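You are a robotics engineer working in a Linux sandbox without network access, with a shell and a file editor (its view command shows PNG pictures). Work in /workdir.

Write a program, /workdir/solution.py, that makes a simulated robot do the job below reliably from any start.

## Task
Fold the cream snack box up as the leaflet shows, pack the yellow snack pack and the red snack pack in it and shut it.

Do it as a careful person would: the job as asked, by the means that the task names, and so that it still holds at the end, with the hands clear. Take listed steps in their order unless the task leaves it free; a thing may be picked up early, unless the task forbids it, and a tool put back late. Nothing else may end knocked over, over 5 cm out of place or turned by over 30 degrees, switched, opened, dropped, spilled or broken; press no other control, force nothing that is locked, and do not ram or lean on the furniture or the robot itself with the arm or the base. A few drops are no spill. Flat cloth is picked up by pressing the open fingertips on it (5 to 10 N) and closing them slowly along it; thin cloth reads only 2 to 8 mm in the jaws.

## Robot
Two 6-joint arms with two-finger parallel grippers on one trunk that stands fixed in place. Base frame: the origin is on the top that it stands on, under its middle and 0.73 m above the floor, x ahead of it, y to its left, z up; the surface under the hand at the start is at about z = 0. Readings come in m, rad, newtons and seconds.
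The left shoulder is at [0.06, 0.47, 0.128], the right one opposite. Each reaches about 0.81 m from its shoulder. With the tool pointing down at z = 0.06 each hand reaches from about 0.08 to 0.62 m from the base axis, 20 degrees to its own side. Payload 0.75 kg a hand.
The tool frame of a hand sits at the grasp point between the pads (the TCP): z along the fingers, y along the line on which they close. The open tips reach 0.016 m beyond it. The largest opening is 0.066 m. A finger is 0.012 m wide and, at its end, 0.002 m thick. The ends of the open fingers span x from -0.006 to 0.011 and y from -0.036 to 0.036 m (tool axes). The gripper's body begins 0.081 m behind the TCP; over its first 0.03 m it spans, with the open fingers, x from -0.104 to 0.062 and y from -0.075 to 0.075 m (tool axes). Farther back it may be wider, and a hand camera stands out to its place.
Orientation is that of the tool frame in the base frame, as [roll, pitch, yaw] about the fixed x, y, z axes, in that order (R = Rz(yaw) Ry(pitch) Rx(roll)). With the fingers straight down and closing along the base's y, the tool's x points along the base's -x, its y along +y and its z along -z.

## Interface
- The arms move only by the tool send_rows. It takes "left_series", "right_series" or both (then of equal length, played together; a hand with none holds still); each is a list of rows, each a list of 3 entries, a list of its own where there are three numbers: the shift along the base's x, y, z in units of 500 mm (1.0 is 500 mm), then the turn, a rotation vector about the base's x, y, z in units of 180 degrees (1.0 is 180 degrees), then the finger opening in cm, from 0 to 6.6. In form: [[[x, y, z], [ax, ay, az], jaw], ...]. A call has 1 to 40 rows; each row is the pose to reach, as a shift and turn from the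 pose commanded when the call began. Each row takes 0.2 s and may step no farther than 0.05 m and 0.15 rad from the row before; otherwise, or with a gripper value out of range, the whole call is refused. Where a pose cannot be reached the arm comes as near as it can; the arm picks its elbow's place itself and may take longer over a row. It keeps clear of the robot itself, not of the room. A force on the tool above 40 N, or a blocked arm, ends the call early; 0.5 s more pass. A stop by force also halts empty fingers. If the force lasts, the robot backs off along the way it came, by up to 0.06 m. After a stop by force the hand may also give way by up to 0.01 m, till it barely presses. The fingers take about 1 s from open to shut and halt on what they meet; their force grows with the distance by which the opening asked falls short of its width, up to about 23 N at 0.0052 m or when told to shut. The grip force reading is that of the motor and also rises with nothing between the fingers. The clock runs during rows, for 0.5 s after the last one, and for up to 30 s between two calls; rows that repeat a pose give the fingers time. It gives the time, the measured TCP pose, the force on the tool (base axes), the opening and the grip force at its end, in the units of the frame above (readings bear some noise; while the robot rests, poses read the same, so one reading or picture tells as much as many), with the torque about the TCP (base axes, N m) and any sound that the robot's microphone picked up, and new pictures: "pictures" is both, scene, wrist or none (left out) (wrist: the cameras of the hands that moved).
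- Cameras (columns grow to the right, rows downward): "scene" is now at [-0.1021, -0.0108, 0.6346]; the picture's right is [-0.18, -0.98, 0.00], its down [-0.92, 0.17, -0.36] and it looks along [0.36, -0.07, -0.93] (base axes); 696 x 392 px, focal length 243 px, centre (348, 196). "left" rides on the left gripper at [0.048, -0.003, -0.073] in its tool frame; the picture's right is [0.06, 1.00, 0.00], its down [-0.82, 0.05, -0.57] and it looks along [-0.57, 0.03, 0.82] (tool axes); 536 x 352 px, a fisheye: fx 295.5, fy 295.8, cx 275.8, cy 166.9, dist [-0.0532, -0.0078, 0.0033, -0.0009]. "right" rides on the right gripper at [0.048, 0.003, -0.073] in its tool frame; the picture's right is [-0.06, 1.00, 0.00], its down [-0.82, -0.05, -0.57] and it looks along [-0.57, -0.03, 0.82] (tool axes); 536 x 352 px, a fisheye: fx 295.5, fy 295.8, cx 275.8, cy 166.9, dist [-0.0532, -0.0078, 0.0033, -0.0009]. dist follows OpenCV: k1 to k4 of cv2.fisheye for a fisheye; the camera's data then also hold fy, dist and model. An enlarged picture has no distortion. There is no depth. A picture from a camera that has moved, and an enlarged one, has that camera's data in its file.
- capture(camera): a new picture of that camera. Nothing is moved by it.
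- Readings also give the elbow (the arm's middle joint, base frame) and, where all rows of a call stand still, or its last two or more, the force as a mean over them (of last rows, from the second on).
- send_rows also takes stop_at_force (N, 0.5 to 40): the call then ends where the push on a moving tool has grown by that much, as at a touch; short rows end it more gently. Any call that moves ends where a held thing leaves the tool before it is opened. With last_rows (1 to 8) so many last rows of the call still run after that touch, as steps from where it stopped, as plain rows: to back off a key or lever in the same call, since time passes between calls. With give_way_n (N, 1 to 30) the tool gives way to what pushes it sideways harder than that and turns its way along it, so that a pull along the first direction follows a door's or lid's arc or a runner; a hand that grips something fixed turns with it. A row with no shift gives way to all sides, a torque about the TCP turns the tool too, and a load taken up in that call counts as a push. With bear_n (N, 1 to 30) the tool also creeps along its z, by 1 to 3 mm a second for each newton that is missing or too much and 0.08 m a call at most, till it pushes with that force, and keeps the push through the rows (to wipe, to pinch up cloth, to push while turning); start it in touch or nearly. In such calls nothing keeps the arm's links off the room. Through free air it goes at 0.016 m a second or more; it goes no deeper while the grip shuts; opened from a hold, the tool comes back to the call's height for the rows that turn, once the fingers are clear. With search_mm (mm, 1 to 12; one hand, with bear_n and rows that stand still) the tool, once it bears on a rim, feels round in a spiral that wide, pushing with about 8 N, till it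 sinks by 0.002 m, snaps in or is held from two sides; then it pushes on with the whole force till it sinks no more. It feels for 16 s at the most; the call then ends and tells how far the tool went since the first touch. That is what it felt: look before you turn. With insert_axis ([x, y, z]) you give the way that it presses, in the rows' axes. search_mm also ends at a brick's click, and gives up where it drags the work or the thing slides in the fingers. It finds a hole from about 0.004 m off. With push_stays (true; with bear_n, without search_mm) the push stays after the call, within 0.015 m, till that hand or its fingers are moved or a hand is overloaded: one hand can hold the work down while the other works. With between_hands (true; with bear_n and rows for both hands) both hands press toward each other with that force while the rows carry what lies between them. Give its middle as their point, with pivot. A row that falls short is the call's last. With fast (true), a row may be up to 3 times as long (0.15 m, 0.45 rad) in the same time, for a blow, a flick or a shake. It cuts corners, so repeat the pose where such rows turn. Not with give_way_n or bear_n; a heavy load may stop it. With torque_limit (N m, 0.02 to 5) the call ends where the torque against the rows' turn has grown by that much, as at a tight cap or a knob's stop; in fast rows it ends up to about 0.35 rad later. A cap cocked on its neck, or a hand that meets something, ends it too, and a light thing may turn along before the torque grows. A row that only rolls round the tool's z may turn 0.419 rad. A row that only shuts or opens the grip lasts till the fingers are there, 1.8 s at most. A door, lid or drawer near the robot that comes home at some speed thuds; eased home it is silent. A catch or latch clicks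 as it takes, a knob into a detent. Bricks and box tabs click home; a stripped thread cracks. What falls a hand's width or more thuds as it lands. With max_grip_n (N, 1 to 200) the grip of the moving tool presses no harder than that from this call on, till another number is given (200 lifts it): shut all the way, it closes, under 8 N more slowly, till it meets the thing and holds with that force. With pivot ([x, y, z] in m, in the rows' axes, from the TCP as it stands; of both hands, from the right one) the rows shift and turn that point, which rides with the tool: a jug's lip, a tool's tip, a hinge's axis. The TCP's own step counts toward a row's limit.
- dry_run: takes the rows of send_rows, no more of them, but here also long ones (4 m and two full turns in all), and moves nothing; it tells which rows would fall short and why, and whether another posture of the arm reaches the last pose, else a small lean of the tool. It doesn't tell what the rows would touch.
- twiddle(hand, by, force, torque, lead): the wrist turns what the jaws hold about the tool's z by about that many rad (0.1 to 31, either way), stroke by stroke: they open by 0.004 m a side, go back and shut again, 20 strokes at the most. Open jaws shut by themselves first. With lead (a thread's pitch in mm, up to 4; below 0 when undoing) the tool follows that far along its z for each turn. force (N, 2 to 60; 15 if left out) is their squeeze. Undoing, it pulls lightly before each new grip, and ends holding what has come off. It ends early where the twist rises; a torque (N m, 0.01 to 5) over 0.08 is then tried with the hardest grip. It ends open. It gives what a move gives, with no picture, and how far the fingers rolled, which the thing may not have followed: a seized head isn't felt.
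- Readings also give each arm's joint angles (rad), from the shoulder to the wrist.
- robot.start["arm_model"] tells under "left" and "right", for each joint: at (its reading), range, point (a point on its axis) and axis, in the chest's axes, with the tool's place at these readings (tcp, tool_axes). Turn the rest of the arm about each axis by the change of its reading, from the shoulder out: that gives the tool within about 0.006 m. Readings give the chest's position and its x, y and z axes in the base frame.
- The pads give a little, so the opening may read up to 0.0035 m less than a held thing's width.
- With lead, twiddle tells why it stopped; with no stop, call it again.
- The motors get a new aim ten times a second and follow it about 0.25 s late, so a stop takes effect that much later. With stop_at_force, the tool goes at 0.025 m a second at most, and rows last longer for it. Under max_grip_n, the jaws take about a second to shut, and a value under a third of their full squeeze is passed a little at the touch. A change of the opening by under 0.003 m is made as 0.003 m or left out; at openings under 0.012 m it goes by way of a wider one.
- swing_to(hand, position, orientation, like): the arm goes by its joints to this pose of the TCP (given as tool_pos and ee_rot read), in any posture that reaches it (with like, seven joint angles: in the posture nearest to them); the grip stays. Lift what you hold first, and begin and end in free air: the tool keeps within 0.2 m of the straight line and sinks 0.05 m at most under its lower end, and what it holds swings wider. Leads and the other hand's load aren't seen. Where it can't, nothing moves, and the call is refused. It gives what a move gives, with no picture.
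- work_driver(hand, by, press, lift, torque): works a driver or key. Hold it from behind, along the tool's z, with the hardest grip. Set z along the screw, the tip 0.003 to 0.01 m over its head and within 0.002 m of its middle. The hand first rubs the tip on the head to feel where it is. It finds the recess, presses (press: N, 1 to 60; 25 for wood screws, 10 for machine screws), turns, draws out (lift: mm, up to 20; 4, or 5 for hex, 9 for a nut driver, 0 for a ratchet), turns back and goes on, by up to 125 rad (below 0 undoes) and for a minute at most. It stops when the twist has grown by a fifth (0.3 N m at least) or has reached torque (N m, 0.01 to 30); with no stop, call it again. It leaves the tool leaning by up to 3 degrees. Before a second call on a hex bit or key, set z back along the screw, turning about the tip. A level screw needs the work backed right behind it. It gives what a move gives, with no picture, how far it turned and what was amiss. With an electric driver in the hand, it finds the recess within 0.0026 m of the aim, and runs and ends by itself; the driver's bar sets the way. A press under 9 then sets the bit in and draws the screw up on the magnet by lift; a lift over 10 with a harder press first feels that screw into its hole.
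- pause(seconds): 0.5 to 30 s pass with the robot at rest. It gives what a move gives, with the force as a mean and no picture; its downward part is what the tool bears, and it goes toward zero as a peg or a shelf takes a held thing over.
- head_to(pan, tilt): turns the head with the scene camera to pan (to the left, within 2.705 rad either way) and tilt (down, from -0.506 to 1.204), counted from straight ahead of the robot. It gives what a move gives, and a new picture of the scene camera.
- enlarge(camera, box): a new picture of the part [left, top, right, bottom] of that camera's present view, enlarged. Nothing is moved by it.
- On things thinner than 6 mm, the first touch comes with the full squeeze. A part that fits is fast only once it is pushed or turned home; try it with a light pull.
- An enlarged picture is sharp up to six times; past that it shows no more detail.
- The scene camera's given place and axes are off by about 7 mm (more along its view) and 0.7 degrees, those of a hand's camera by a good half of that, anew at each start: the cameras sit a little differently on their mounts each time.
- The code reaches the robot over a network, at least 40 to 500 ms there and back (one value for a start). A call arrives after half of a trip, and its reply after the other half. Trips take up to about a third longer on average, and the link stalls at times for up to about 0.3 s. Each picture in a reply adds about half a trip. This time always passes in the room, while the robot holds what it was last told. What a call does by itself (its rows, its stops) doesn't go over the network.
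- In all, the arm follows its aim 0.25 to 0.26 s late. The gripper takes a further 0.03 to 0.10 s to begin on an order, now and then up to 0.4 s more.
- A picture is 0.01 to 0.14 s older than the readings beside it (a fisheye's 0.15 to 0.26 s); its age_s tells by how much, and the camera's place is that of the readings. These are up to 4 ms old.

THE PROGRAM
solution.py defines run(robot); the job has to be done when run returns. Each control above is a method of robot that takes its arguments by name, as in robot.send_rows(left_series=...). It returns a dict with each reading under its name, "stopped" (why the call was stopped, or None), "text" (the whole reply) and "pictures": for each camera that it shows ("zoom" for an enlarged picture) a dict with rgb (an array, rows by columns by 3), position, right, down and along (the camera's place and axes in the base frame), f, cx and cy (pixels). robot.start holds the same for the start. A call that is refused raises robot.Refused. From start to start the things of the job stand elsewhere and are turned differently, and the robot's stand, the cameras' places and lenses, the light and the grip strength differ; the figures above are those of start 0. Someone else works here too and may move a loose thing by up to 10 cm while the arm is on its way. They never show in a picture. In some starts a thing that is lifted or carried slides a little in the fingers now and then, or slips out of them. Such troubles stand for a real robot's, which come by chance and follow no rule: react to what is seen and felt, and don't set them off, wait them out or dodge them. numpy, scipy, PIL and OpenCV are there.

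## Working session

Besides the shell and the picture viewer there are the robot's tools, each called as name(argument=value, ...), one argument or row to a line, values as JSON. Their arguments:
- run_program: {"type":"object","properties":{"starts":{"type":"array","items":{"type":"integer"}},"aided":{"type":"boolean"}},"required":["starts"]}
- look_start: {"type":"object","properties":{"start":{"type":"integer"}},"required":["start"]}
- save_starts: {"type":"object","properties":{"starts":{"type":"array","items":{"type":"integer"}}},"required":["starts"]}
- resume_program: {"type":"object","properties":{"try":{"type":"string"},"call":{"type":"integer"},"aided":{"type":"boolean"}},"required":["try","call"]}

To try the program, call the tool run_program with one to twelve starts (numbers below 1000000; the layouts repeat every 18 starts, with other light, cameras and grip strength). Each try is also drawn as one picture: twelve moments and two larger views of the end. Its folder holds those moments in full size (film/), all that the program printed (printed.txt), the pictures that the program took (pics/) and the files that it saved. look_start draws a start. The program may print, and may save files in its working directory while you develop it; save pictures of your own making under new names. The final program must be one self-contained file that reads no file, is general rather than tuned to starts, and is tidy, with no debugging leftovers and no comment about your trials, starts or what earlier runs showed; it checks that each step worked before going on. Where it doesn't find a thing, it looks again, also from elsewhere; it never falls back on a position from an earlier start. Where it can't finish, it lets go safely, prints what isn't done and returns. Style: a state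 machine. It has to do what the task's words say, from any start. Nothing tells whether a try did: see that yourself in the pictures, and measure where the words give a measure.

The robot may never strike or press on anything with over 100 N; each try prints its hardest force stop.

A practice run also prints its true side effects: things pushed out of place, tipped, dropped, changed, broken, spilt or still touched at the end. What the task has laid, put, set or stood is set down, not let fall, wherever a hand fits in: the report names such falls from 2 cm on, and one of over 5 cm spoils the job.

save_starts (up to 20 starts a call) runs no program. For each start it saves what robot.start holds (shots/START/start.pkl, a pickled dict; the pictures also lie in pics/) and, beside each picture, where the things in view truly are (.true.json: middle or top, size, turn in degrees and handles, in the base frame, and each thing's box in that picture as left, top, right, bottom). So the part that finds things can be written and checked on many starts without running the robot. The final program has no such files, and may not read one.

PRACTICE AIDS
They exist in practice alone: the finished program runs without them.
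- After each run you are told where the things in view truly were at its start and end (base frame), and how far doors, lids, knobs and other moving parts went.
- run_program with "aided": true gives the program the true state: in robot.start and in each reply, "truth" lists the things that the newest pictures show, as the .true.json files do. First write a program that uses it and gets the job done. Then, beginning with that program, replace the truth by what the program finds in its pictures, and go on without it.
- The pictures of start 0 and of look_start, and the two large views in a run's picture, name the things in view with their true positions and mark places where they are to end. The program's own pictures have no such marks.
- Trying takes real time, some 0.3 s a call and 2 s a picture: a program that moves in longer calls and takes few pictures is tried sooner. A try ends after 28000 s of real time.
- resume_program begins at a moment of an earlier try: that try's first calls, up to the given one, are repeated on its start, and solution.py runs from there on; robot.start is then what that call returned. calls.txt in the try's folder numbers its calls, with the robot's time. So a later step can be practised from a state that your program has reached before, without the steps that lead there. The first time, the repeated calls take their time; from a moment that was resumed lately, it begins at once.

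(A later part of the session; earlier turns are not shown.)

```bash
cd /workdir; cat src/a_geom.py src/b_rig.py
```

```text
"""Fold the cream snack box, pack the two snack packs in it and shut it.

One hand holds the box down while the other bends each crease past its place, so that it
springs back to it. The head camera tells where the box is and how far each panel stands.
Lengths are in metres and angles in degrees, but for joints and poses (radians).
"""
import collections
import contextlib
import copy
import functools
import itertools
import re

import cv2
import numpy as np
from scipy.optimize import least_squares
from scipy.spatial.transform import Rotation

MM = 0.001
X, Y, Z = np.eye(3)


class Retry(Exception):
    """A step went otherwise than planned: let go, look again and start it anew."""


class GiveUp(Exception):
    """The job cannot be finished."""


# ---------------------------------------------------------------- geometry

def unit(v):
    v = np.asarray(v, float)
    return v / np.linalg.norm(v, axis=-1, keepdims=True)


def turn(axis, degrees):
    return Rotation.from_rotvec(unit(axis) * np.radians(degrees)).as_matrix()


def about(i, angle):
    """Rotation matrices about base axis i for an array of angles (rad)."""
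    angle = np.asarray(angle, float)
    R = np.zeros(angle.shape + (3, 3))
    j, k = (i + 1) % 3, (i + 2) % 3
    R[..., i, i] = 1
    R[..., j, j] = R[..., k, k] = np.cos(angle)
    R[..., k, j] = np.sin(angle)
    R[..., j, k] = -np.sin(angle)
    return R


def frame(z, y):
    z = unit(z)
    y = unit(y - z * (y @ z))
    return np.column_stack([np.cross(y, z), y, z])


def rotvec(R):
    return Rotation.from_matrix(R).as_rotvec()


def matrix(v):
    return Rotation.from_rotvec(v).as_matrix()


def apply(R, v):
    return np.einsum('...ij,...j->...i', R, v)


def polygon(corners, spacing, closed=True):
    """Points along the sides of a polygon, and the tangents there."""
    corners = np.array(corners, float)
    sides = [(a, b, int(np.linalg.norm(b - a) / spacing)) for a, b in zip(corners, np.roll(corners, -1, 0))][:None if closed else -1]
    return (np.vstack([a + (b - a) * (np.arange(n)[:, None] + .5) / n for a, b, n in sides]),
            np.vstack([np.tile(unit(b - a), (n, 1)) for a, b, n in sides]))


def wrap(angle):
    return (angle + np.pi) % (2 * np.pi) - np.pi


# ---------------------------------------------------------------- the box
# Card coordinates (mm) of the flat blank: x across, y towards the lid, z = 0 on the table.
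# Each panel: parent, a point of its crease, its outward direction, its outline.

def half(points):
    return points + [(-x, y) for x, y in points[::-1]]


PANELS = {
    'floor': (None, (0, 0), (0, 1), half([(94, -86.6), (94, 86.6)])),
    'front wall': ('floor', (0, -86.6), (0, -1), half([(94, -86.6), (95.4, -91.6), (95.4, -137.6)])),
    'wall top': ('front wall', (0, -137.6), (0, -1), half([(91.1, -137.6), (91.1, -144.4)])),
    'inner wall': ('wall top', (0, -144.4), (0, -1), half(
        [(91.1, -144.4), (88.2, -191.8), (70.5, -191.8), (68.5, -194.8), (35.5, -194.8), (33.5, -191.8)])),
    'back wall': ('floor', (0, 86.6), (0, 1), half([(94, 86.6), (94, 137.6)])),
    'lid': ('back wall', (0, 137.6), (0, 1), half([(89.5, 137.6), (89.5, 300.8)])),
    'lid flap': ('lid', (0, 300.8), (0, 1), half([(84.5, 300.8), (73, 343.3)])),
}
SIDES = {'left': -1, 'right': 1}
for _name, _s in SIDES.items():
    PANELS[f'{_name} side'] = ('floor', (94 * _s, 0), (_s, 0),
                               [(94 * _s, -83.3), (145 * _s, -83.3), (145 * _s, 83.3), (94 * _s, 83.3)])
    for _end, _e in (('front', -1), ('back', 1)):
        PANELS[f'{_name} {_end} ear'] = (f'{_name} side', (120 * _s, 83.3 * _e), (0, _e), [
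            (x * _s, y * _e) for x, y in ((97, 83.3), (97, 141.7), (133, 141.7), (143, 122), (143, 83.3))])
    PANELS[f'{_name} lid wing'] = ('lid', (89.5 * _s, 219), (_s, 0), [(x * _s, y) for x, y in (
        (89.5, 144), (98, 145.5), (106, 150.5), (115, 159.5), (124, 173), (132.4, 191), (132.4, 278), (89.5, 294))])
SLOTS = [[(x * _s, y) for x, y in ((33.5, -81.5), (33.5, -76.8), (70.1, -76.8), (70.1, -81.5))] for _s in SIDES.values()]
FRAME, FRAME_LINE = half([(80.8, 145), (80.8, 292)]), 1.7 * MM  # printed on the lid's outer face
CREASES = list(PANELS)[1:]
FRONT = ['front wall', 'wall top', 'inner wall']
LID = ['back wall', 'lid', 'lid flap']
CARD = 3 * MM
LATCHED = dict(zip(FRONT, (89.5, 80., 99.3))) | {f'{side} {part}': 90. for side in SIDES for part in ('side', 'front ear')}
CLOSED = {'back wall': 88.5, 'lid flap': 88.} | {f'{side} {part}': 89. for side in SIDES for part in ('lid wing', 'back ear')}
RIM_SPACING = 6


def family(name):
    return [name] + [n for child in PANELS if PANELS[child][0] == name for n in family(child)]


class Panel:
    """A panel in space. Its axes: along the crease, away from it, and out of its inner face."""

    def __init__(self, name, R, t):
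        _, point, outward, outline = PANELS[name]
        point, outward = np.r_[point, 1.5] * MM, np.r_[outward, 0.]
        axes = np.column_stack([np.cross(outward, Z), outward, Z])
        self.origin, self.axes = R @ point + t, R @ axes
        self.along, self.out, self.inner = self.axes.T
        self.outline = (np.array(outline) * MM - point[:2]) @ axes[:2, :2]
        self.low, self.high = self.outline.min(0), self.outline.max(0)

    def at(self, along, out, inner=0.):
        return self.origin + self.axes @ [along, out, inner]


class Box:
    """The box's place on the table and the angle of each crease; arrays stand for many boxes at once."""

    def __init__(self, x, y, yaw, angles=None):
        self.centre, self.yaw, self.R = np.stack([x, y, 0 * x], -1), yaw, about(2, yaw)
        self.angles = {name: 0. for name in CREASES} | (angles or {})
        self._moves = {'floor': (self.R, self.centre)}

    @staticmethod
    def of(state):
        return Box(*state.T[:3], dict(zip(CREASES, state.T[3:])))

    def state(self):
        return np.r_[self.centre[:2], self.yaw, [self.angles[name] for name in CREASES]]

    def bent(self, angles):
        return Box(*self.centre[:2], self.yaw, self.angles | angles)

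    def placed(self, x, y, yaw):
        return Box(x, y, yaw, self.angles)

    def tipped(self, wall, angle):
        """The box with its tray tipped up about this wall's crease, while the wall stays as it lies."""
        box = self.bent({wall: self.angles[wall] + angle})
        (R, t), (Q, s) = self.move(wall), box.move(wall)
        box._moves = {'floor': (R @ Q.T @ self.R, t + R @ Q.T @ (self.centre - s))}
        return box

    def toward(self, goal, t):
        """The box a part of the way to the goal's place."""
        return self.placed(*(self.centre + (goal.centre - self.centre) * t)[:2], self.yaw + wrap(goal.yaw - self.yaw) * t)

    def at(self, x, y, z=0.):
        """The point with these coordinates (mm) over the floor."""
        return self.centre + self.R @ [x, y, z] * MM

    def bend(self, names):
        return sum(self.angles[name] for name in names)

    def move(self, name):
        """Rotation and shift that take the panel from the flat blank to its place."""
        if name not in self._moves:
            parent, point, outward, _ = PANELS[name]
            R, t = self.move(parent)
            point = np.r_[point, 1.5] * MM
            Q = about(0, np.radians(self.angles[name]) * outward[1]) if outward[1] \
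                else about(1, -np.radians(self.angles[name]) * outward[0])
            self._moves[name] = R @ Q, t + apply(R, point - Q @ point)
        return self._moves[name]

    def moves(self):
        rotations, shifts = zip(*map(self.move, PANELS))
        return np.stack(rotations, -3), np.stack(shifts, -2)

    def __getitem__(self, name):
        return Panel(name, *self.move(name))

    def solids(self, names=PANELS):
        panels = [self[name] for name in names]
        return [(p.at(*(p.low + p.high) / 2), p.axes, np.r_[p.high - p.low, CARD] / 2) for p in panels]

    def corners(self, names=PANELS):
        panels = [self[name] for name in names]
        return np.vstack([p.origin + p.outline @ p.axes[:, :2].T for p in panels])

    def rim(self):
        """Points along all edges of the card, the ways out of the card there, and its inner normals."""
        R, t = self.moves()
        R, t = R[..., RIM_PANEL, :, :], t[..., RIM_PANEL, :]
        return apply(R, RIM_AT) + t, apply(R, RIM_OUT), R[..., 2]


def latched(box):
    """Whether the inner wall's tabs are in their slots, which holds the front and the sides fast."""
    return box.angles['front wall'] > 82 and box.bend(FRONT) > 262


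def closed(box):
    """Whether the lid is so far down that the wings and the flap are inside."""
    return box.bend(LID[:2]) > 165


def flattened(box):
    """The box with the walls that have hardly left the table laid flat, and what hangs on them."""
    flat = [wall for wall in CREASES if PANELS[wall][0] == 'floor' and abs(box.angles[wall]) < 3.5]
    return box.bent({name: 0. for wall in flat for name in family(wall) if abs(box.angles[name]) < 7})


def held_angles(box):
    """The angles that the box's own build keeps as they are."""
    return (LATCHED if latched(box) else {}) | (CLOSED if closed(box) else {})


def rim_points():
    """Rows of panel index, kind of edge, point and outward direction, round each panel, the floor's slots and the printed frame."""
    for i, (name, (parent, point, outward, outline)) in enumerate(PANELS.items()):
        children = [(at, out) for above, at, out, _ in PANELS.values() if above == name]
        for corners in np.array([outline] if parent else SLOTS, float):
            sense = np.sign(cv2.contourArea(np.float32(corners), True)) * (1 if parent else -1)
            for a, b in zip(corners, np.roll(corners, -1, 0)):
                middle, out = (a + b) / 2, unit([b[1] - a[1], a[0] - b[0], 0]) * sense
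                if all(abs((middle - at) @ way) > .1 for at, way in children):
                    crease = abs((middle - point) @ outward) < .1
                    n = int(np.linalg.norm(b - a) / RIM_SPACING + .3) // (1 + crease)
                    yield from ((i, 'crease' if crease else 'cut', np.r_[a + (b - a) * (k + .5) / n, 1.5] * MM, out) for k in range(n))
    for at, tangent in zip(*polygon([(x, y, 1.5) for x, y in FRAME], 1.5 * RIM_SPACING)):
        yield list(PANELS).index('lid'), 'print', at * MM, np.cross(tangent, Z)


RIM_PANEL, RIM_KIND, RIM_AT, RIM_OUT = map(np.array, zip(*rim_points()))
RIM_CUT, RIM_CREASE, RIM_PRINT = (RIM_KIND == kind for kind in ('cut', 'crease', 'print'))


# ---------------------------------------------------------------- arm kinematics
# The pose of a hand is that of the point between its fingertips.

SHOULDER = {'left': np.array([.06, .47, .128]), 'right': np.array([.06, -.47, .128])}
UPPER_ARM, FOREARM, HAND, TIP = np.array([.05955, 0, .3]), .3, .216, .016
JOINT_STIFFNESS = np.array([110, 265, 227, 75, 120, 30.])


def links(side, q):
    """Elbow, wrist, fingertip point and tool axes for joint angles q (..., 6)."""
    R = about(2, q[..., 0]) @ about(1, q[..., 1])
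    elbow = SHOULDER[side] + R @ UPPER_ARM
    R = R @ about(1, q[..., 2])
    wrist = elbow + R[..., 2] * FOREARM
    R = R @ about(2, q[..., 3]) @ about(1, q[..., 4]) @ about(2, q[..., 5])
    return elbow, wrist, wrist + R[..., 2] * HAND, R


def solve(side, p, R):
    """Joint angles, elbow up, for these poses; out of reach, the arm comes out straight."""
    w = p - R[..., 2] * HAND - SHOULDER[side]
    length, bend = np.linalg.norm(UPPER_ARM), np.arctan2(UPPER_ARM[0], UPPER_ARM[2])
    e = np.arccos(np.clip(((w * w).sum(-1) - length ** 2 - FOREARM ** 2) / (2 * length * FOREARM), -1, 1))
    waist = np.arctan2(w[..., 1], w[..., 0])
    shoulder = (np.arctan2(np.hypot(w[..., 0], w[..., 1]), w[..., 2]) - bend
                - np.arctan2(FOREARM * np.sin(e), length + FOREARM * np.cos(e)))
    c, s, pitch = np.cos(waist)[..., None], np.sin(waist)[..., None], (shoulder + e + bend)[..., None]
    ahead, side = c * R[..., 0, :] + s * R[..., 1, :], c * R[..., 1, :] - s * R[..., 0, :]
    under, along = np.cos(pitch) * ahead - np.sin(pitch) * R[..., 2, :], np.sin(pitch) * ahead + np.cos(pitch) * R[..., 2, :]
    return np.stack([waist, shoulder, e + bend, np.arctan2(side[..., 2], under[..., 2]),
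                     np.arccos(np.clip(along[..., 2], -1, 1)), np.arctan2(along[..., 1], -along[..., 0])], -1)


def spring(side, q, force):
    """By how much the joints give when the fingertips push with this force."""
    elbow, wrist, tip, R = links(side, q)
    pitch, roll = about(2, q[..., 0])[..., 1], unit(wrist - elbow)
    joints = ((Z, SHOULDER[side]), (pitch, SHOULDER[side]), (pitch, elbow), (roll, wrist),
              (apply(R, about(2, -q[..., 5])[..., 1]), wrist), (R[..., 2], wrist))
    return np.stack([(axis * np.cross(tip - at, force)).sum(-1) for axis, at in joints], -1) / JOINT_STIFFNESS


# ---------------------------------------------------------------- moving the arms

OPEN, HOVER = .066, .07


class Way:
    """A pose of a hand, its opening, and the force that it is to push with there."""

    def __init__(self, p=None, R=None, width=None, force=None):
        self.p, self.R, self.width, self.force = p, R, width, force

    def raised(self, height=HOVER):
        return Way(self.p + Z * height, self.R, self.width)


class Arm:
    """One arm, driven in true coordinates: offsets, sag, friction and spring are fed forward."""

    def __init__(self, rig, side):
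        self.rig, self.side = rig, side
        self.offset, self.shift, self.mount = np.zeros(6), np.zeros(3), np.zeros(6)
        self.width, self.tried = self.opening(), []
        self.forget()
        self.halted()

    def reading(self):
        r = self.rig.reply
        R = Rotation.from_euler('xyz', r[self.side + '_ee_rot']).as_matrix()
        return np.array(r[self.side + '_tool_pos']), R

    def joints(self):
        p, R = self.reading()
        return solve(self.side, p + R[:, 2] * TIP, R)

    def pose_at(self, q):
        *_, p, R = links(self.side, q + self.offset)
        return p + self.shift, R

    def joints_for(self, p, R):
        return solve(self.side, p - self.shift, R) - self.offset

    def pose(self):
        return self.pose_at(self.joints())

    def opening(self):
        return self.rig.reply[self.side + '_grip_width']

    def felt(self):
        return np.array(self.rig.reply[self.side + '_ft_force'])

    def droop(self, q):
        """By how much the joints sag under the arm's weight, and by how much friction holds them back."""
        elbow, wrist, tip, _ = links(self.side, q)
        elbow, wrist, tip = (np.array([elbow, wrist, tip]) - SHOULDER[self.side]) @ [np.cos(q[0]), np.sin(q[0]), 0]
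        return np.radians([[0, 2.55 * wrist, .25 + 1.15 * (tip - elbow), 0, 1.2 * (tip - wrist), 0],
                           [.2, max(.2, 1.55 * wrist - .05), .46, .19, .17, .32]])

    def aim(self, q):
        *_, p, R = links(self.side, q)
        return p - R[:, 2] * TIP, R

    def halted(self):
        """After a stop the robot aims at the pose that it then measured; unless it bears on something, the arm has sagged since."""
        q = self.joints()
        sag, friction = self.droop(q)
        sunk = np.sign(sag) * np.maximum(np.abs(sag) - friction, 0) * (self.force[2] > -5)
        self.sent, self.unsure = self.aim(q - sunk), True

    def forget(self):
        self.p, self.R = self.pose()
        self.force, self.bias, self.heading = np.zeros(3), np.zeros(6), np.zeros(6)

    def swing(self, q):
        """Let the robot take the arm to these joint angles by its own way; after that its aim is known again."""
        p, R = self.command(q, np.zeros(3))
        self.rig.call('swing_to', hand=self.side, position=p.tolist(), like=np.insert(q, 2, 0).tolist(),
                      orientation=Rotation.from_matrix(R).as_euler('xyz').tolist())
        (self.p, self.R), self.sent, self.unsure = self.pose_at(q), (p, R), False

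    def command(self, q, force):
        sag, friction = self.droop(q)
        return self.aim(q - sag + friction * self.heading + spring(self.side, q, force) + self.bias)

    def rows(self, ways, step):
        rows, last = [], self.joints_for(self.p, self.R)
        for way in ways:
            p, R, width, force = (old if new is None else new for old, new in zip(
                (self.p, self.R, self.width, self.force), (way.p, way.R, way.width, way.force)))
            rotation = rotvec(R @ self.R.T)
            n = 1 if step is None else int(max(np.linalg.norm(p - self.p) / step, np.linalg.norm(rotation) / .1,
                                               np.linalg.norm(force - self.force) / 8) - 1e-6) + 1
            for t in np.arange(1, n + 1) / n:
                q = self.joints_for(self.p + (p - self.p) * t, matrix(rotation * t) @ self.R)
                self.heading = np.clip(self.heading + (q - last) / np.radians(.15), -1, 1)
                rows.append((*self.command(q, self.force + (force - self.force) * t),
                             self.width + (width - self.width) * t if width else 0.))
                last = q
            self.p, self.R, self.width, self.force = p, R, width, force
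        return rows

    def move(self, ways, **options):
        return self.rig.move({self: ways}, **options)

    def go(self, p=None, R=None, width=None, force=None, **options):
        return self.move([Way(p, R, width, force)], **options)

    def settle(self, tolerance=1.5 * MM, tries=3):
        """Take out what the joints still lack of the commanded pose."""
        for _ in range(tries):
            if np.linalg.norm(self.pose()[0] - self.p) < tolerance:
                break
            error = self.joints_for(self.p, self.R) - self.joints()
            off = np.abs(error) > np.radians(.08)
            self.bias = np.clip(self.bias + .7 * error * off, -.05, .05)
            self.heading = np.where(off, np.sign(error), self.heading)
            self.go()


class Rig:
    """The robot: both arms and the latest readings."""

    def __init__(self, robot):
        self.robot, self.reply, self.clicks = robot, robot.start, 0
        self.left, self.right = self.arms = Arm(self, 'left'), Arm(self, 'right')

    def other(self, arm):
        return self.right if arm is self.left else self.left

    def call(self, name, **arguments):
        try:
            reply = getattr(self.robot, name)(**arguments)
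        except self.robot.Refused as refusal:
            raise Retry(f'the robot refused: {refusal}') from refusal
        if 'left_tool_pos' in reply:
            self.reply = reply
        self.clicks += 'click' in reply['text']
        return reply

    def move(self, ways, step=.02, carrying=False, **options):
        """Play ways of one arm or both; with step None, row for row as they are given.

        Card that leaves the fingers halts both arms; unless `carrying`, they then go on from there.
        """
        planned = {arm: arm.rows(ways[arm], step) if arm in ways else [(*arm.sent, arm.width)] for arm in self.arms}
        goals = [{arm: path[min(i, len(path) - 1)] for arm, path in planned.items()}
                 for i in range(max(map(len, planned.values())))]
        for _ in range(len(goals) + 20):
            rows = self.short_steps(goals)
            batch, goals = rows[:20], rows[20:]
            reply = self.call('send_rows', **options, **{arm.side + '_series': [
                [((p - arm.sent[0]) / .5).tolist(), (rotvec(R @ arm.sent[1].T) / np.pi).tolist(),
                 float(np.clip(width * 100, 0, 6.6))] for p, R, width in (row[arm] for row in batch)] for arm in self.arms})
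            stop, short = reply['stopped'] or '', [arm for arm in ways if f'{arm.side} hand out of reach' in reply['text']]
            for arm in self.arms:
                arm.sent = batch[-1][arm][:2]
                if stop or arm in short:
                    arm.halted()
            if 'left the tool' in stop and not (carrying or short):
                row = re.search(r'row (\d+)', stop)
                goals = batch[min(int(row[1]) if row else 0, len(batch) - 1):] + goals
            elif stop or short:
                break
            elif not goals:
                return reply
        for arm in self.arms:
            arm.forget()
        raise Retry(stop or 'a pose was out of reach')

    @staticmethod
    def short_steps(goals):
        rows, last = [], {arm: arm.sent for arm in goals[0]}
        for goal in goals:
            change = {arm: (p - last[arm][0], rotvec(R @ last[arm][1].T)) for arm, (p, R, _) in goal.items()}
            n = int(max(max(np.linalg.norm(s) / .048, np.linalg.norm(r) / .145) for s, r in change.values())) + 1
            rows += [{arm: (last[arm][0] + shift * t, matrix(rotation * t) @ last[arm][1], goal[arm][2])
                      for arm, (shift, rotation) in change.items()} for t in np.arange(1, n + 1) / n]
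            last = goal
        return rows
```

```bash
cd /workdir; cat src/c_plan.py src/f_hands.py
```

```text
# ---------------------------------------------------------------- keeping clear
# Arms are rows of spheres; everything else is a solid: (centre, axes, half sizes).

FINGER = np.array([(5, 15, 9), (9, 32, 14), (14, 52, 19), (16, 75, 22)]) * MM
BODY = np.array([(0, y, -104, 22) for y in (-56, -28, 0, 28, 56)] + [
    (46, 0, -92, 22), (35, 0, -122, 20), (-82, 0, -138, 30), (-45, 0, -130, 25),
    (0, 0, -135, 36), (0, 0, -172, 36), (0, 0, -210, 38)]) * MM
FOREARM_AT, UPPER_AT = np.linspace(.13, 1, 7)[:, None], np.array([[.5], [.75]])
RADII = np.r_[np.repeat(FINGER[:, 2], 2), BODY[:, 3], [.035] * len(FOREARM_AT), [.05] * len(UPPER_AT)]
ENDS, FINGERS, WHOLE_HAND = 6, 2 * len(FINGER), 2 * len(FINGER) + len(BODY)

POSTS = [(0, 0, .053, .06)] + [(x, y, .102, .025) for x, y, _ in SHOULDER.values()]  # x, y, radius, top
GUARDED = POSTS[:1] + [(x, y, .112, .125) for x, y, _ in SHOULDER.values()]  # what the robot itself keeps its arms out of
ROBOT = [(Z * .1, np.eye(3), np.array([.03, .03, .1])), (np.array([-.075, 0, .28]), turn(Y, -22.5), np.array([.02, .02, .2]))] + [
    (np.array([x + ahead, y, z]), np.eye(3), np.array(size)) for x, y, _ in SHOULDER.values()
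    for ahead, z, size in ((0, .06, (.062, .062, .1)), (-.14, .02, (.07, .055, .06)))]
ARM_SPACE = .66  # a wall may stand that near, ahead or to a side


def hand_spheres(p, R, width):
    local = np.vstack([[(0, s * (width / 2 + y), -d) for y, d, _ in FINGER for s in (1, -1)], BODY[:, :3]])
    return p[..., None, :] + local @ np.swapaxes(R, -1, -2)


def spheres(side, q, width):
    elbow, wrist, tip, R = links(side, q)
    elbow, wrist = elbow[..., None, :], wrist[..., None, :]
    return np.concatenate([hand_spheres(tip, R, width), wrist + (elbow - wrist) * FOREARM_AT,
                           SHOULDER[side] + (elbow - SHOULDER[side]) * UPPER_AT], -2)


def outside(*excess):
    """The distance from a body, given by how much its size is exceeded along each axis; below zero inside."""
    return np.sqrt(sum(np.maximum(d, 0) ** 2 for d in excess)) + np.minimum(np.maximum.reduce(excess), 0)


def distance(points, solids):
    """From each point to the nearest solid."""
    flat, nearest = points.reshape(-1, 3).T, np.full(points.shape[:-1], 1.).ravel()
    for centre, axes, size in solids:
        nearest = np.minimum(nearest, outside(*np.abs(axes.T @ flat - (centre @ axes)[:, None]) - size[:, None]))
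    return nearest.reshape(points.shape[:-1])


def from_robot(points, posts=POSTS):
    x, y, z = np.moveaxis(points, -1, 0)
    return np.minimum.reduce([distance(points, ROBOT)] + [outside(np.hypot(x - a, y - b) - radius, z - top) for a, b, radius, top in posts])


def room(points, solids, skip=0):
    """The least gap between the spheres of an arm, but for the first few, and the solids."""
    return (distance(points[..., skip:, :], solids) - RADII[skip:points.shape[-2]]).min(-1)


def headroom(points):
    """The least gap between an arm and the table, but for the ends of the fingers."""
    return (points[..., ENDS:, 2] - RADII[ENDS:points.shape[-2]]).min(-1) + 3 * MM


def own_room(points):
    """The least gap between an arm and the robot's own body or the room's walls."""
    points = points[..., :-len(UPPER_AT), :]
    return (np.minimum(from_robot(points, GUARDED), ARM_SPACE - np.abs(points[..., :2]).max(-1)) - RADII[:-len(UPPER_AT)]).min(-1)


def between(a, b):
    """The least gap between two arms or hands."""
    squares = (a * a).sum(-1)[..., None] + (b * b).sum(-1)[..., None, :] - 2 * a @ np.swapaxes(b, -1, -2)
    radii = RADII[:a.shape[-2]].astype(a.dtype)
    return (np.sqrt(np.abs(squares)) - (radii[:, None] + radii)).min((-1, -2))


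def crossings(path, sheets):
    """How often an arm passes through these thin solids, given its spheres along a path."""
    count = 0
    for centre, axes, size in sheets:
        local = (path - centre) @ axes
        a, b = local[:-1], local[1:]
        hit = a + (b - a) * a[..., 2:] / (a[..., 2:] - b[..., 2:] + 1e-12)
        count += ((a[..., 2] * b[..., 2] < 0) & (np.abs(hit[..., :2]) < size[:2] + RADII[:, None] / 2).all(-1)).any(-1).sum(0)
    return count


def strain(q):
    """How awkward a posture is: 0 at ease, 1 and more near a limit, with the arm straight or with the wrist over the shoulder."""
    waist, shoulder, elbow, twist, wrist, roll = np.moveaxis(q, -1, 0)
    reach = UPPER_ARM[0] * np.cos(shoulder) + UPPER_ARM[2] * np.sin(shoulder) + FOREARM * np.sin(shoulder + elbow)
    return np.maximum.reduce([0 * waist, (np.abs(waist) - 2.7) / .25, (shoulder - .95) / .2, (.17 - reach) / .08,
                              (.85 - elbow) / .4, (.35 - elbow) / .02, (elbow - 2.5) / .4, (np.abs(twist) - 1.3) / .9,
                              (.6 - wrist) / .35, (wrist - 1.9) / .22, (np.abs(roll) - 2.2) / .65])


def crowding(gap, ample=.025):
    """The cost of a gap: nothing where it is ample, 1 at a fifth of that, and steeply more below."""
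    return (np.maximum(ample - gap, 0) / (.8 * ample)) ** 3


# ---------------------------------------------------------------- who does what, and where

def leaning():
    """Orientations of a hand that is used as a plain poker, and their costs."""
    ways = np.array([(tilt, azimuth, roll) for tilt in (0, 18, 34, 48) for azimuth in (range(0, 360, 30) if tilt else [0])
                     for roll in range(0, 360, 60)])
    return np.array([turn(turn(Z, azimuth) @ X, tilt) @ turn(Z, roll) @ frame(-Z, Y) for tilt, azimuth, roll in ways]), .15 * (ways[:, 0] / 45) ** 2


POKERS = leaning()


def astride(outward, leans=(0,), best=0, tilts=(-44, -32, -18, 0, 18, 32, 44), weight=.2):
    """Orientations with the jaws across a crease, tilted along it and leaning outward from it, and their costs."""
    ways, crease = np.array(list(itertools.product((1, -1), tilts, leans))), np.cross(outward, Z)
    tools = [turn(crease, -lean) @ turn(outward, tilt) @ frame(-Z, outward * flip) for flip, tilt, lean in ways]
    return np.array(tools), weight * (ways[:, 1] / 45) ** 2 + .01 * np.abs(ways[:, 2] - best)


Key = collections.namedtuple('Key', 'p box turn force', defaults=[np.eye(3), np.zeros(3)])
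Part = collections.namedtuple('Part', 'arm label R q')
GIVE = np.array([1.4, 1.4, .4]) * MM  # roughly how far a hand gives for each newton


class Role:
    """The ways in which a hand could do its part of a step, and what they cost wherever the box stands.

    A stroke is (label, keys, orientations, their costs). A key is a point that the hand passes, the box as it
    then is, by what the hand has turned and how it pushes. The fingers may touch the `touched` panels and `handled` things.
    A helper `meets` the leading hand at pairs of keys; if none are given, it stays at its first key.
    """

    def __init__(self, strokes, width, touched, handled=(), meets=None, hover=HOVER):
        self.width, self.touched, self.handled, self.meets, self.gaps = width, touched, handled, meets, {}
        self.labels, self.boxes = [stroke[0] for stroke in strokes], [key.box for key in strokes[0][1]]
        self.stroke = np.concatenate([np.full(len(stroke[2]), i) for i, stroke in enumerate(strokes)])
        self.plain = np.concatenate([stroke[2] for stroke in strokes])
        paths = [keys + [Key(keys[0].p + hover * Z, None, keys[0].turn)] for _, keys, _, _ in strokes]
        self.points, turns, self.forces = (np.array([[getattr(key, field) for key in path] for path in paths]).swapaxes(0, 1)[:, self.stroke]
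                                           for field in ('p', 'turn', 'force'))
        self.tools = turns @ self.plain
        self.hands = np.float32(hand_spheres(self.points, self.tools, width))
        self.solids = [(box.solids([name for name in PANELS if name not in touched]), box.solids(touched))
                       for box in self.boxes + self.boxes[:1]]
        gap = np.min([np.minimum(room(hand, rest) + 3 * MM, room(hand, handles, FINGERS))
                      for hand, (rest, handles) in zip(self.hands, self.solids)], 0)
        self.cost = np.concatenate([stroke[3] for stroke in strokes]) + crowding(gap, .015) + crowding(headroom(self.hands).min(0), .018)
        self.least = self.cost.min()  # what no place of the box can spare the hand
        self.cost -= self.least
        self.ways = np.flatnonzero(self.cost < 3)

    def postures(self, arm, ways, R, t):
        """The joint angles at the keys, and the cost so far, were the box turned and shifted like this."""
        q = solve(arm.side, self.points[:, ways] @ R.T + t - arm.shift, R @ self.tools[:, ways])
        again = sum(.6 * np.exp(-((q[0] - tried) ** 2).sum(-1) / .1) for tried in arm.tried)
        wraps = (np.abs(np.diff(q[:-1], axis=0)) > np.pi).any((0, 2))
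        return q, self.cost[ways] + 2 * strain(q).max(0) ** 3 + again + 20 * wraps

    def price(self, arm, ways, R, t, world):
        """The whole cost of each of these ways, and the arm's spheres as they are commanded at the keys."""
        q, cost = self.postures(arm, ways, R, t)
        at = spheres(arm.side, q, self.width) + arm.shift
        aimed = spheres(arm.side, q - arm.offset + spring(arm.side, q, self.forces[:, ways] @ R.T), self.width)
        gaps = [room((points - t) @ R, rest + handles, WHOLE_HAND) for points, (rest, handles) in zip(at, self.solids)]
        give = np.linalg.norm(aimed - at, axis=-1)[..., 0].max(0)  # an arm that trails its aim too far is taken to be blocked
        return cost + crowding(np.min([*gaps, *room(at, world.but(*self.handled)), *own_room(aimed)], 0)) + crowding(.085 - give, .03), aimed

    def aims(self, key, ways):
        return self.hands[key, ways] + np.float32(self.forces[key, ways] * GIVE)[..., None, :]

    def part(self, arm, way, R, t):
        return Part(arm, self.labels[self.stroke[way]], self.plain[way], self.postures(arm, [way], R, t)[0][0, 0])

    def meetings(self, lead):
        return self.meets or [(key, 0) for key in range(len(lead.points))]

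    def clash(self, lead, way):
        """What each of this helper's ways costs beside one way of the leading hand."""
        if way not in self.gaps:
            self.gaps[way] = np.min([between(self.aims(k, self.ways), lead.aims(i, way)) for i, k in self.meetings(lead)], 0)
        return crowding(self.gaps[way], .035)


def cast(world, roles, R=np.eye(3), t=np.zeros(3), bound=np.inf, jointly=lambda lead, helper: 0.):
    """Give the leading role to one arm and the helpers' to the other; returns the cost and their parts."""
    (lead, *helpers), best = roles, (bound, None)
    for arm in world.rig.arms:
        other = world.rig.other(arm)
        ways = cheapest(lead, lead.ways, lead.postures(arm, lead.ways, R, t)[1], 120, best[0])
        if not len(ways):
            continue
        costs, at = lead.price(arm, ways, R, t, world)
        rough = [helper.postures(other, helper.ways, R, t)[1] for helper in helpers if costs.min() < best[0]]
        for i in cheapest(lead, ways, costs, 18, best[0], True):
            cost, parts = costs[i], [lead.part(arm, ways[i], R, t)]
            for helper, estimate in zip(helpers, rough):
                if cost >= best[0]:
                    break
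                extra = np.array([jointly(parts[0].label, label) for label in helper.labels])[helper.stroke]
                picks = cheapest(helper, helper.ways, estimate + helper.clash(lead, ways[i]) + extra[helper.ways], 45, best[0] - cost)
                if not len(picks):
                    cost = np.inf
                    break
                more, there = helper.price(other, picks, R, t, world)
                more += extra[picks] + crowding(np.min([between(there[k], at[j, i]) for j, k in helper.meetings(lead)], 0), .035)
                cost, parts = cost + more.min(), parts + [helper.part(other, picks[np.argmin(more)], R, t)]
            if cost < best[0]:
                best = cost, parts
    return best


def cheapest(role, ways, costs, count, bound, indices=False):
    """About so many of these ways, cheapest first, with a fair share for each stroke."""
    order = np.argsort(costs)
    order = order[costs[order] < bound]
    strokes = role.stroke[ways[order]]
    rank = (np.cumsum(strokes[:, None] == np.arange(len(role.labels)), 0))[np.arange(len(order)), strokes]
    order = order[np.sort(np.argsort(rank, kind='stable')[:count])]
    return order if indices else ways[order]


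# ---------------------------------------------------------------- what the hands do

PARKED = np.array([0, -.1, 1.4, 0, 1.8, 0])
JOINT_STEP = np.array([.1, .09, .1, .14, .14, .14])
HOLD_FORCE = 20


def finger(R, width=0., side=None):
    """The four corners of a fingertip from the hand's point, and the edges that rise from them.

    Shut, both fingers count as one; of open ones, that on the given side.
    """
    faces = ((-2 * MM, -.445), (2 * MM, .445))
    if width:
        faces = np.sign(R[:, 1] @ side) * np.array([(width / 2 - .75 * MM, .0875), (width / 2 + 1.25 * MM, .445)])
    corners = np.array([(x * 6 * MM, y, 0) for x in (1, -1) for y, _ in faces])
    edges = np.array([(x * .36, slope, -1) for x in (1, -1) for _, slope in faces])
    return corners @ R.T, edges @ R.T


def behind_edge(panel, along, tip, outward, depth, short=0.):
    """Where the hand is when its finger, `depth` past the free edge, bears on the panel from outside."""
    corners, edges = tip
    slope = -(edges @ outward) / edges[:, 2]
    i = np.argmax(slope - .02 * corners[:, 2] / MM)
    flank = unit(Z - outward * slope[i])
    down = flank if flank @ panel.inner > 0 else panel.out
    return panel.at(along, panel.high[1] - short, -CARD / 2) - down * depth - corners[i]


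def behind_face(panel, along, out, tip):
    """Where the hand is when its fingertip is over this point of the outer face and bears on it."""
    p = panel.at(along, out) - tip[0].mean(0)
    return p + panel.inner * short_of(panel, p, tip)


def short_of(panel, p, tip):
    """How far a finger of the hand at p is from the panel's outer face."""
    corners, edges = tip
    local = ((p + corners + edges * np.arange(0, 70, 2)[:, None, None] * MM).reshape(-1, 3) - panel.origin) @ panel.axes
    over = np.all((local[:, :2] > panel.low) & (local[:, :2] < panel.high), 1)
    return -local[over if over.any() else slice(4), 2].max() - CARD / 2


def sole(tip):
    """How far the lowest corner of a fingertip lies under the hand's point."""
    return -tip[0][:, 2].min()


def arm_spheres(arm, readings, width):
    return spheres(arm.side, readings + arm.offset, width) + arm.shift


def spread_over(items, count):
    return [items[i] for i in np.linspace(0, len(items) - 1, count).astype(int)]


class Hands:
    """Moves that the steps are made of."""

    def __init__(self, world):
        self.world, self.rig = world, world.rig

    def hazard(self, arm, path, width, beside):
        """What it costs to take an arm through these joint angles, past the box and the other arm's spheres."""
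        at, sheets = arm_spheres(arm, path, max(width, arm.width)), self.world.sheets()
        guard = own_room(spheres(arm.side, path, max(width, arm.width)))
        gaps = [guard, room(at, self.world.but() + sheets), headroom(at), *(between(at, other) for other in beside)]
        costs = crowding(np.min(gaps, 0), .05) + 10 * (guard < 5 * MM) + (5 * np.maximum(strain(path) - .9, 0)) ** 2 + .015
        return costs[1:].sum(0) + 10 * crossings(at, sheets)

    def route(self, arm, goal, width, beside):
        """The joint angles along a clear route through free air: the best of a few plain ones, improved by trial."""
        start, chance = arm.joints_for(arm.p, arm.R), np.random.default_rng(0)

        def raised(q, by):
            return q - np.array([0, 1, -.3, 0, -.3, 0]) * by

        def path(vias):
            stops = [start, *vias, goal]
            return np.vstack([start] + [np.linspace(a, b, int(np.ceil(np.abs((b - a) / JOINT_STEP).max())) + 1)[1:]
                                        for a, b in zip(stops, stops[1:])])

        def cheapest_of(routes):
            return min(((self.hazard(arm, path(vias), width, beside), np.array(vias)) for vias in routes), key=lambda pair: pair[0])

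        cost, vias = cheapest_of([[raised(start, a), raised(goal, b)] for a, b in itertools.product((0, .25, .5), repeat=2)]
                                 + [[raised(start, a), np.r_[waist, PARKED[1:]], raised(goal, b)]
                                    for a, b, waist in itertools.product((0, .25), (0, .25), (start[0], goal[0]))])
        for spread in np.geomspace(.3, .08, 14):
            if cost > 1.5:
                nudges = chance.normal(0, spread, (10, *vias.shape)) * (chance.random((10, len(vias), 1)) < .6)
                cost, vias = cheapest_of([vias, *vias + nudges])
        return np.vstack([path(vias)[1:], goal])

    def travel(self, goals):
        """Take arms to their joint angles and openings; together, unless they would come too near each other."""
        ends = {arm: [arm_spheres(arm, *end) for end in ((arm.joints(), arm.width), goals.get(arm)) if end] for arm in self.rig.arms}
        paths = {arm: self.route(arm, *goal, ends[self.rig.other(arm)]) for arm, goal in goals.items()}
        turns = [[arm] for arm in paths]
        if len(paths) == 2:
            times = np.arange(max(map(len, paths.values())))
            gaps = between(*(arm_spheres(arm, path[np.minimum(times, len(path) - 1)], OPEN) for arm, path in paths.items()))
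            turns = [list(paths)] if gaps.min() > min(.05, gaps[0], gaps[-1]) - 4 * MM else turns
        for arms in turns:
            for arm in arms:
                arm.bias = np.zeros(6)
            self.rig.move({arm: [Way(*arm.pose_at(q), goals[arm][1], np.zeros(3)) for q in paths[arm]] for arm in arms}, step=None)

    def reach(self, ways):
        """Bring each hand through free air to its way."""
        self.travel({arm: (arm.joints_for(way.p, way.R), way.width or 0.) for arm, way in ways.items()})

    def park(self):
        """Put the arms out of the head camera's way; after a stop, tell the robot anew where they are to be."""
        self.travel({arm: (PARKED, arm.width) for arm in self.rig.arms if np.abs(arm.joints_for(arm.p, arm.R) - PARKED).max() > 1e-4})
        for arm in self.rig.arms:
            if arm.unsure:
                arm.swing(PARKED)

    def press(self, arm, p, force, tip=None):
        """Set a fingertip down with the hand over the surface point p; tell how much too high it reads."""
        p = p + Z * sole(tip or finger(arm.R))
        arm.move([Way(p + Z * 8 * MM), Way(p + Z * 3 * MM), Way(p, force=-Z * force)])
        for _ in range(4):
            if arm.felt()[2] > .6 * force:
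                return arm.pose()[0][2] - p[2]
            arm.go(arm.p - Z * 2.5 * MM)
        raise Retry('the fingertips met nothing')

    def lift_off(self, *arms):
        ways = {}
        for arm in arms:
            p, height, arm.bias = arm.pose()[0], HOVER, np.zeros(6)
            while height > .01 and strain(arm.joints_for(p + Z * height, arm.R)) > .9:
                height -= .01
            ways[arm] = [Way(p + Z * 3 * MM, force=np.zeros(3)), Way(p + Z * height)]
        if ways:
            self.rig.move(ways)

    def leave(self, *arms):
        self.lift_off(*arms)
        self.park()

    def way_out(self, arm):
        """The point to which a hand gets away best in a straight line."""
        p, other = arm.pose()[0], self.rig.other(arm)
        ways = unit(np.vstack([ROUND[ROUND[:, 2] >= 0], -arm.R[:, 2], Z - arm.R[:, 2]]))
        path = arm.joints_for(np.linspace(p, p + ways * .08, 9), arm.R)
        costs = self.hazard(arm, path, arm.width, [arm_spheres(other, other.joints(), other.width)])
        return p + ways[np.argmin(costs - 2 * ways[:, 2] + 2 * ways @ arm.R[:, 2])] * .08

    def withdraw(self):
        """Let go of whatever the hands are at, draw them back and park them; a move that fails is passed over."""
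        moves = (lambda arm: arm.go(arm.pose()[0], force=np.zeros(3)),
                 lambda arm: arm.go(width=min(OPEN, arm.opening() + .016) if arm.opening() > MM else 0., max_grip_n=200),
                 lambda arm: arm.move([Way(arm.p + Z * 4 * MM), Way(self.way_out(arm))]))
        for move, arm in itertools.product(moves, [arm for arm in self.rig.arms if arm.pose()[0][2] < .22]):
            with contextlib.suppress(Retry):
                move(arm)
        try:
            self.park()
        except Retry:
            for arm in self.rig.arms:
                arm.swing(PARKED)


class Step(Hands):
    """A piece of work on the box as it now stands: its `roles`, the angles `expected` after it, and how to `play` it."""

    roles, expected, movable = (), {}, True

    def __init__(self, world):
        super().__init__(world)
        self.box = world.box

    @staticmethod
    def jointly(lead, helper):
        return 0.

    def cast(self, R=np.eye(3), t=np.zeros(3), bound=np.inf):
        """The cost of the step and the hands' parts in it, were the box turned and shifted like this."""
        return cast(self.world, self.roles, R, t, bound, self.jointly)

    def through(self, names, keys, step=5):
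        """The box at short steps while the named creases go from their present angles through the keys."""
        keys = np.array([[self.box.angles[name] for name in names], *keys], float)
        rows = [np.linspace(a, b, int(np.abs(b - a).sum() / step) + 2)[1:] for a, b in zip(keys, keys[1:])]
        return [self.box.bent(dict(zip(names, row))) for row in np.vstack([keys[:1], *rows])]

    def held(self, lead, xs, ys, best=(0, 0), weight=.1, push=np.zeros(3), panels=('floor',)):
        """The leading role, and that of a hand which holds flat card down at one of these spots, and pushes along it."""
        (tools, costs), packs = POKERS, [self.world.things[colour][0] for colour in self.world.packed()]
        strokes = [((x, y), [Key(spot, box, force=push - Z * HOLD_FORCE) for box in lead.boxes], tools,
                    costs + weight * np.hypot(x - best[0], y - best[1]) / 50 + crowding(room(hand_spheres(spot, tools, 0.), packs), .012))
                   for x in xs for y in ys for spot in [self.box.at(x, y, 3)]]
        return lead, Role(strokes, 0., panels)

    def take_up(self, hold, pusher, over):
        """Bring both hands over their places and hold the box down."""
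        spot = self.box.at(*hold.label, 3)
        self.reach({hold.arm: Way(spot, hold.R).raised(), pusher: over})
        self.world.confirm()
        self.press(hold.arm, spot, HOLD_FORCE)
```

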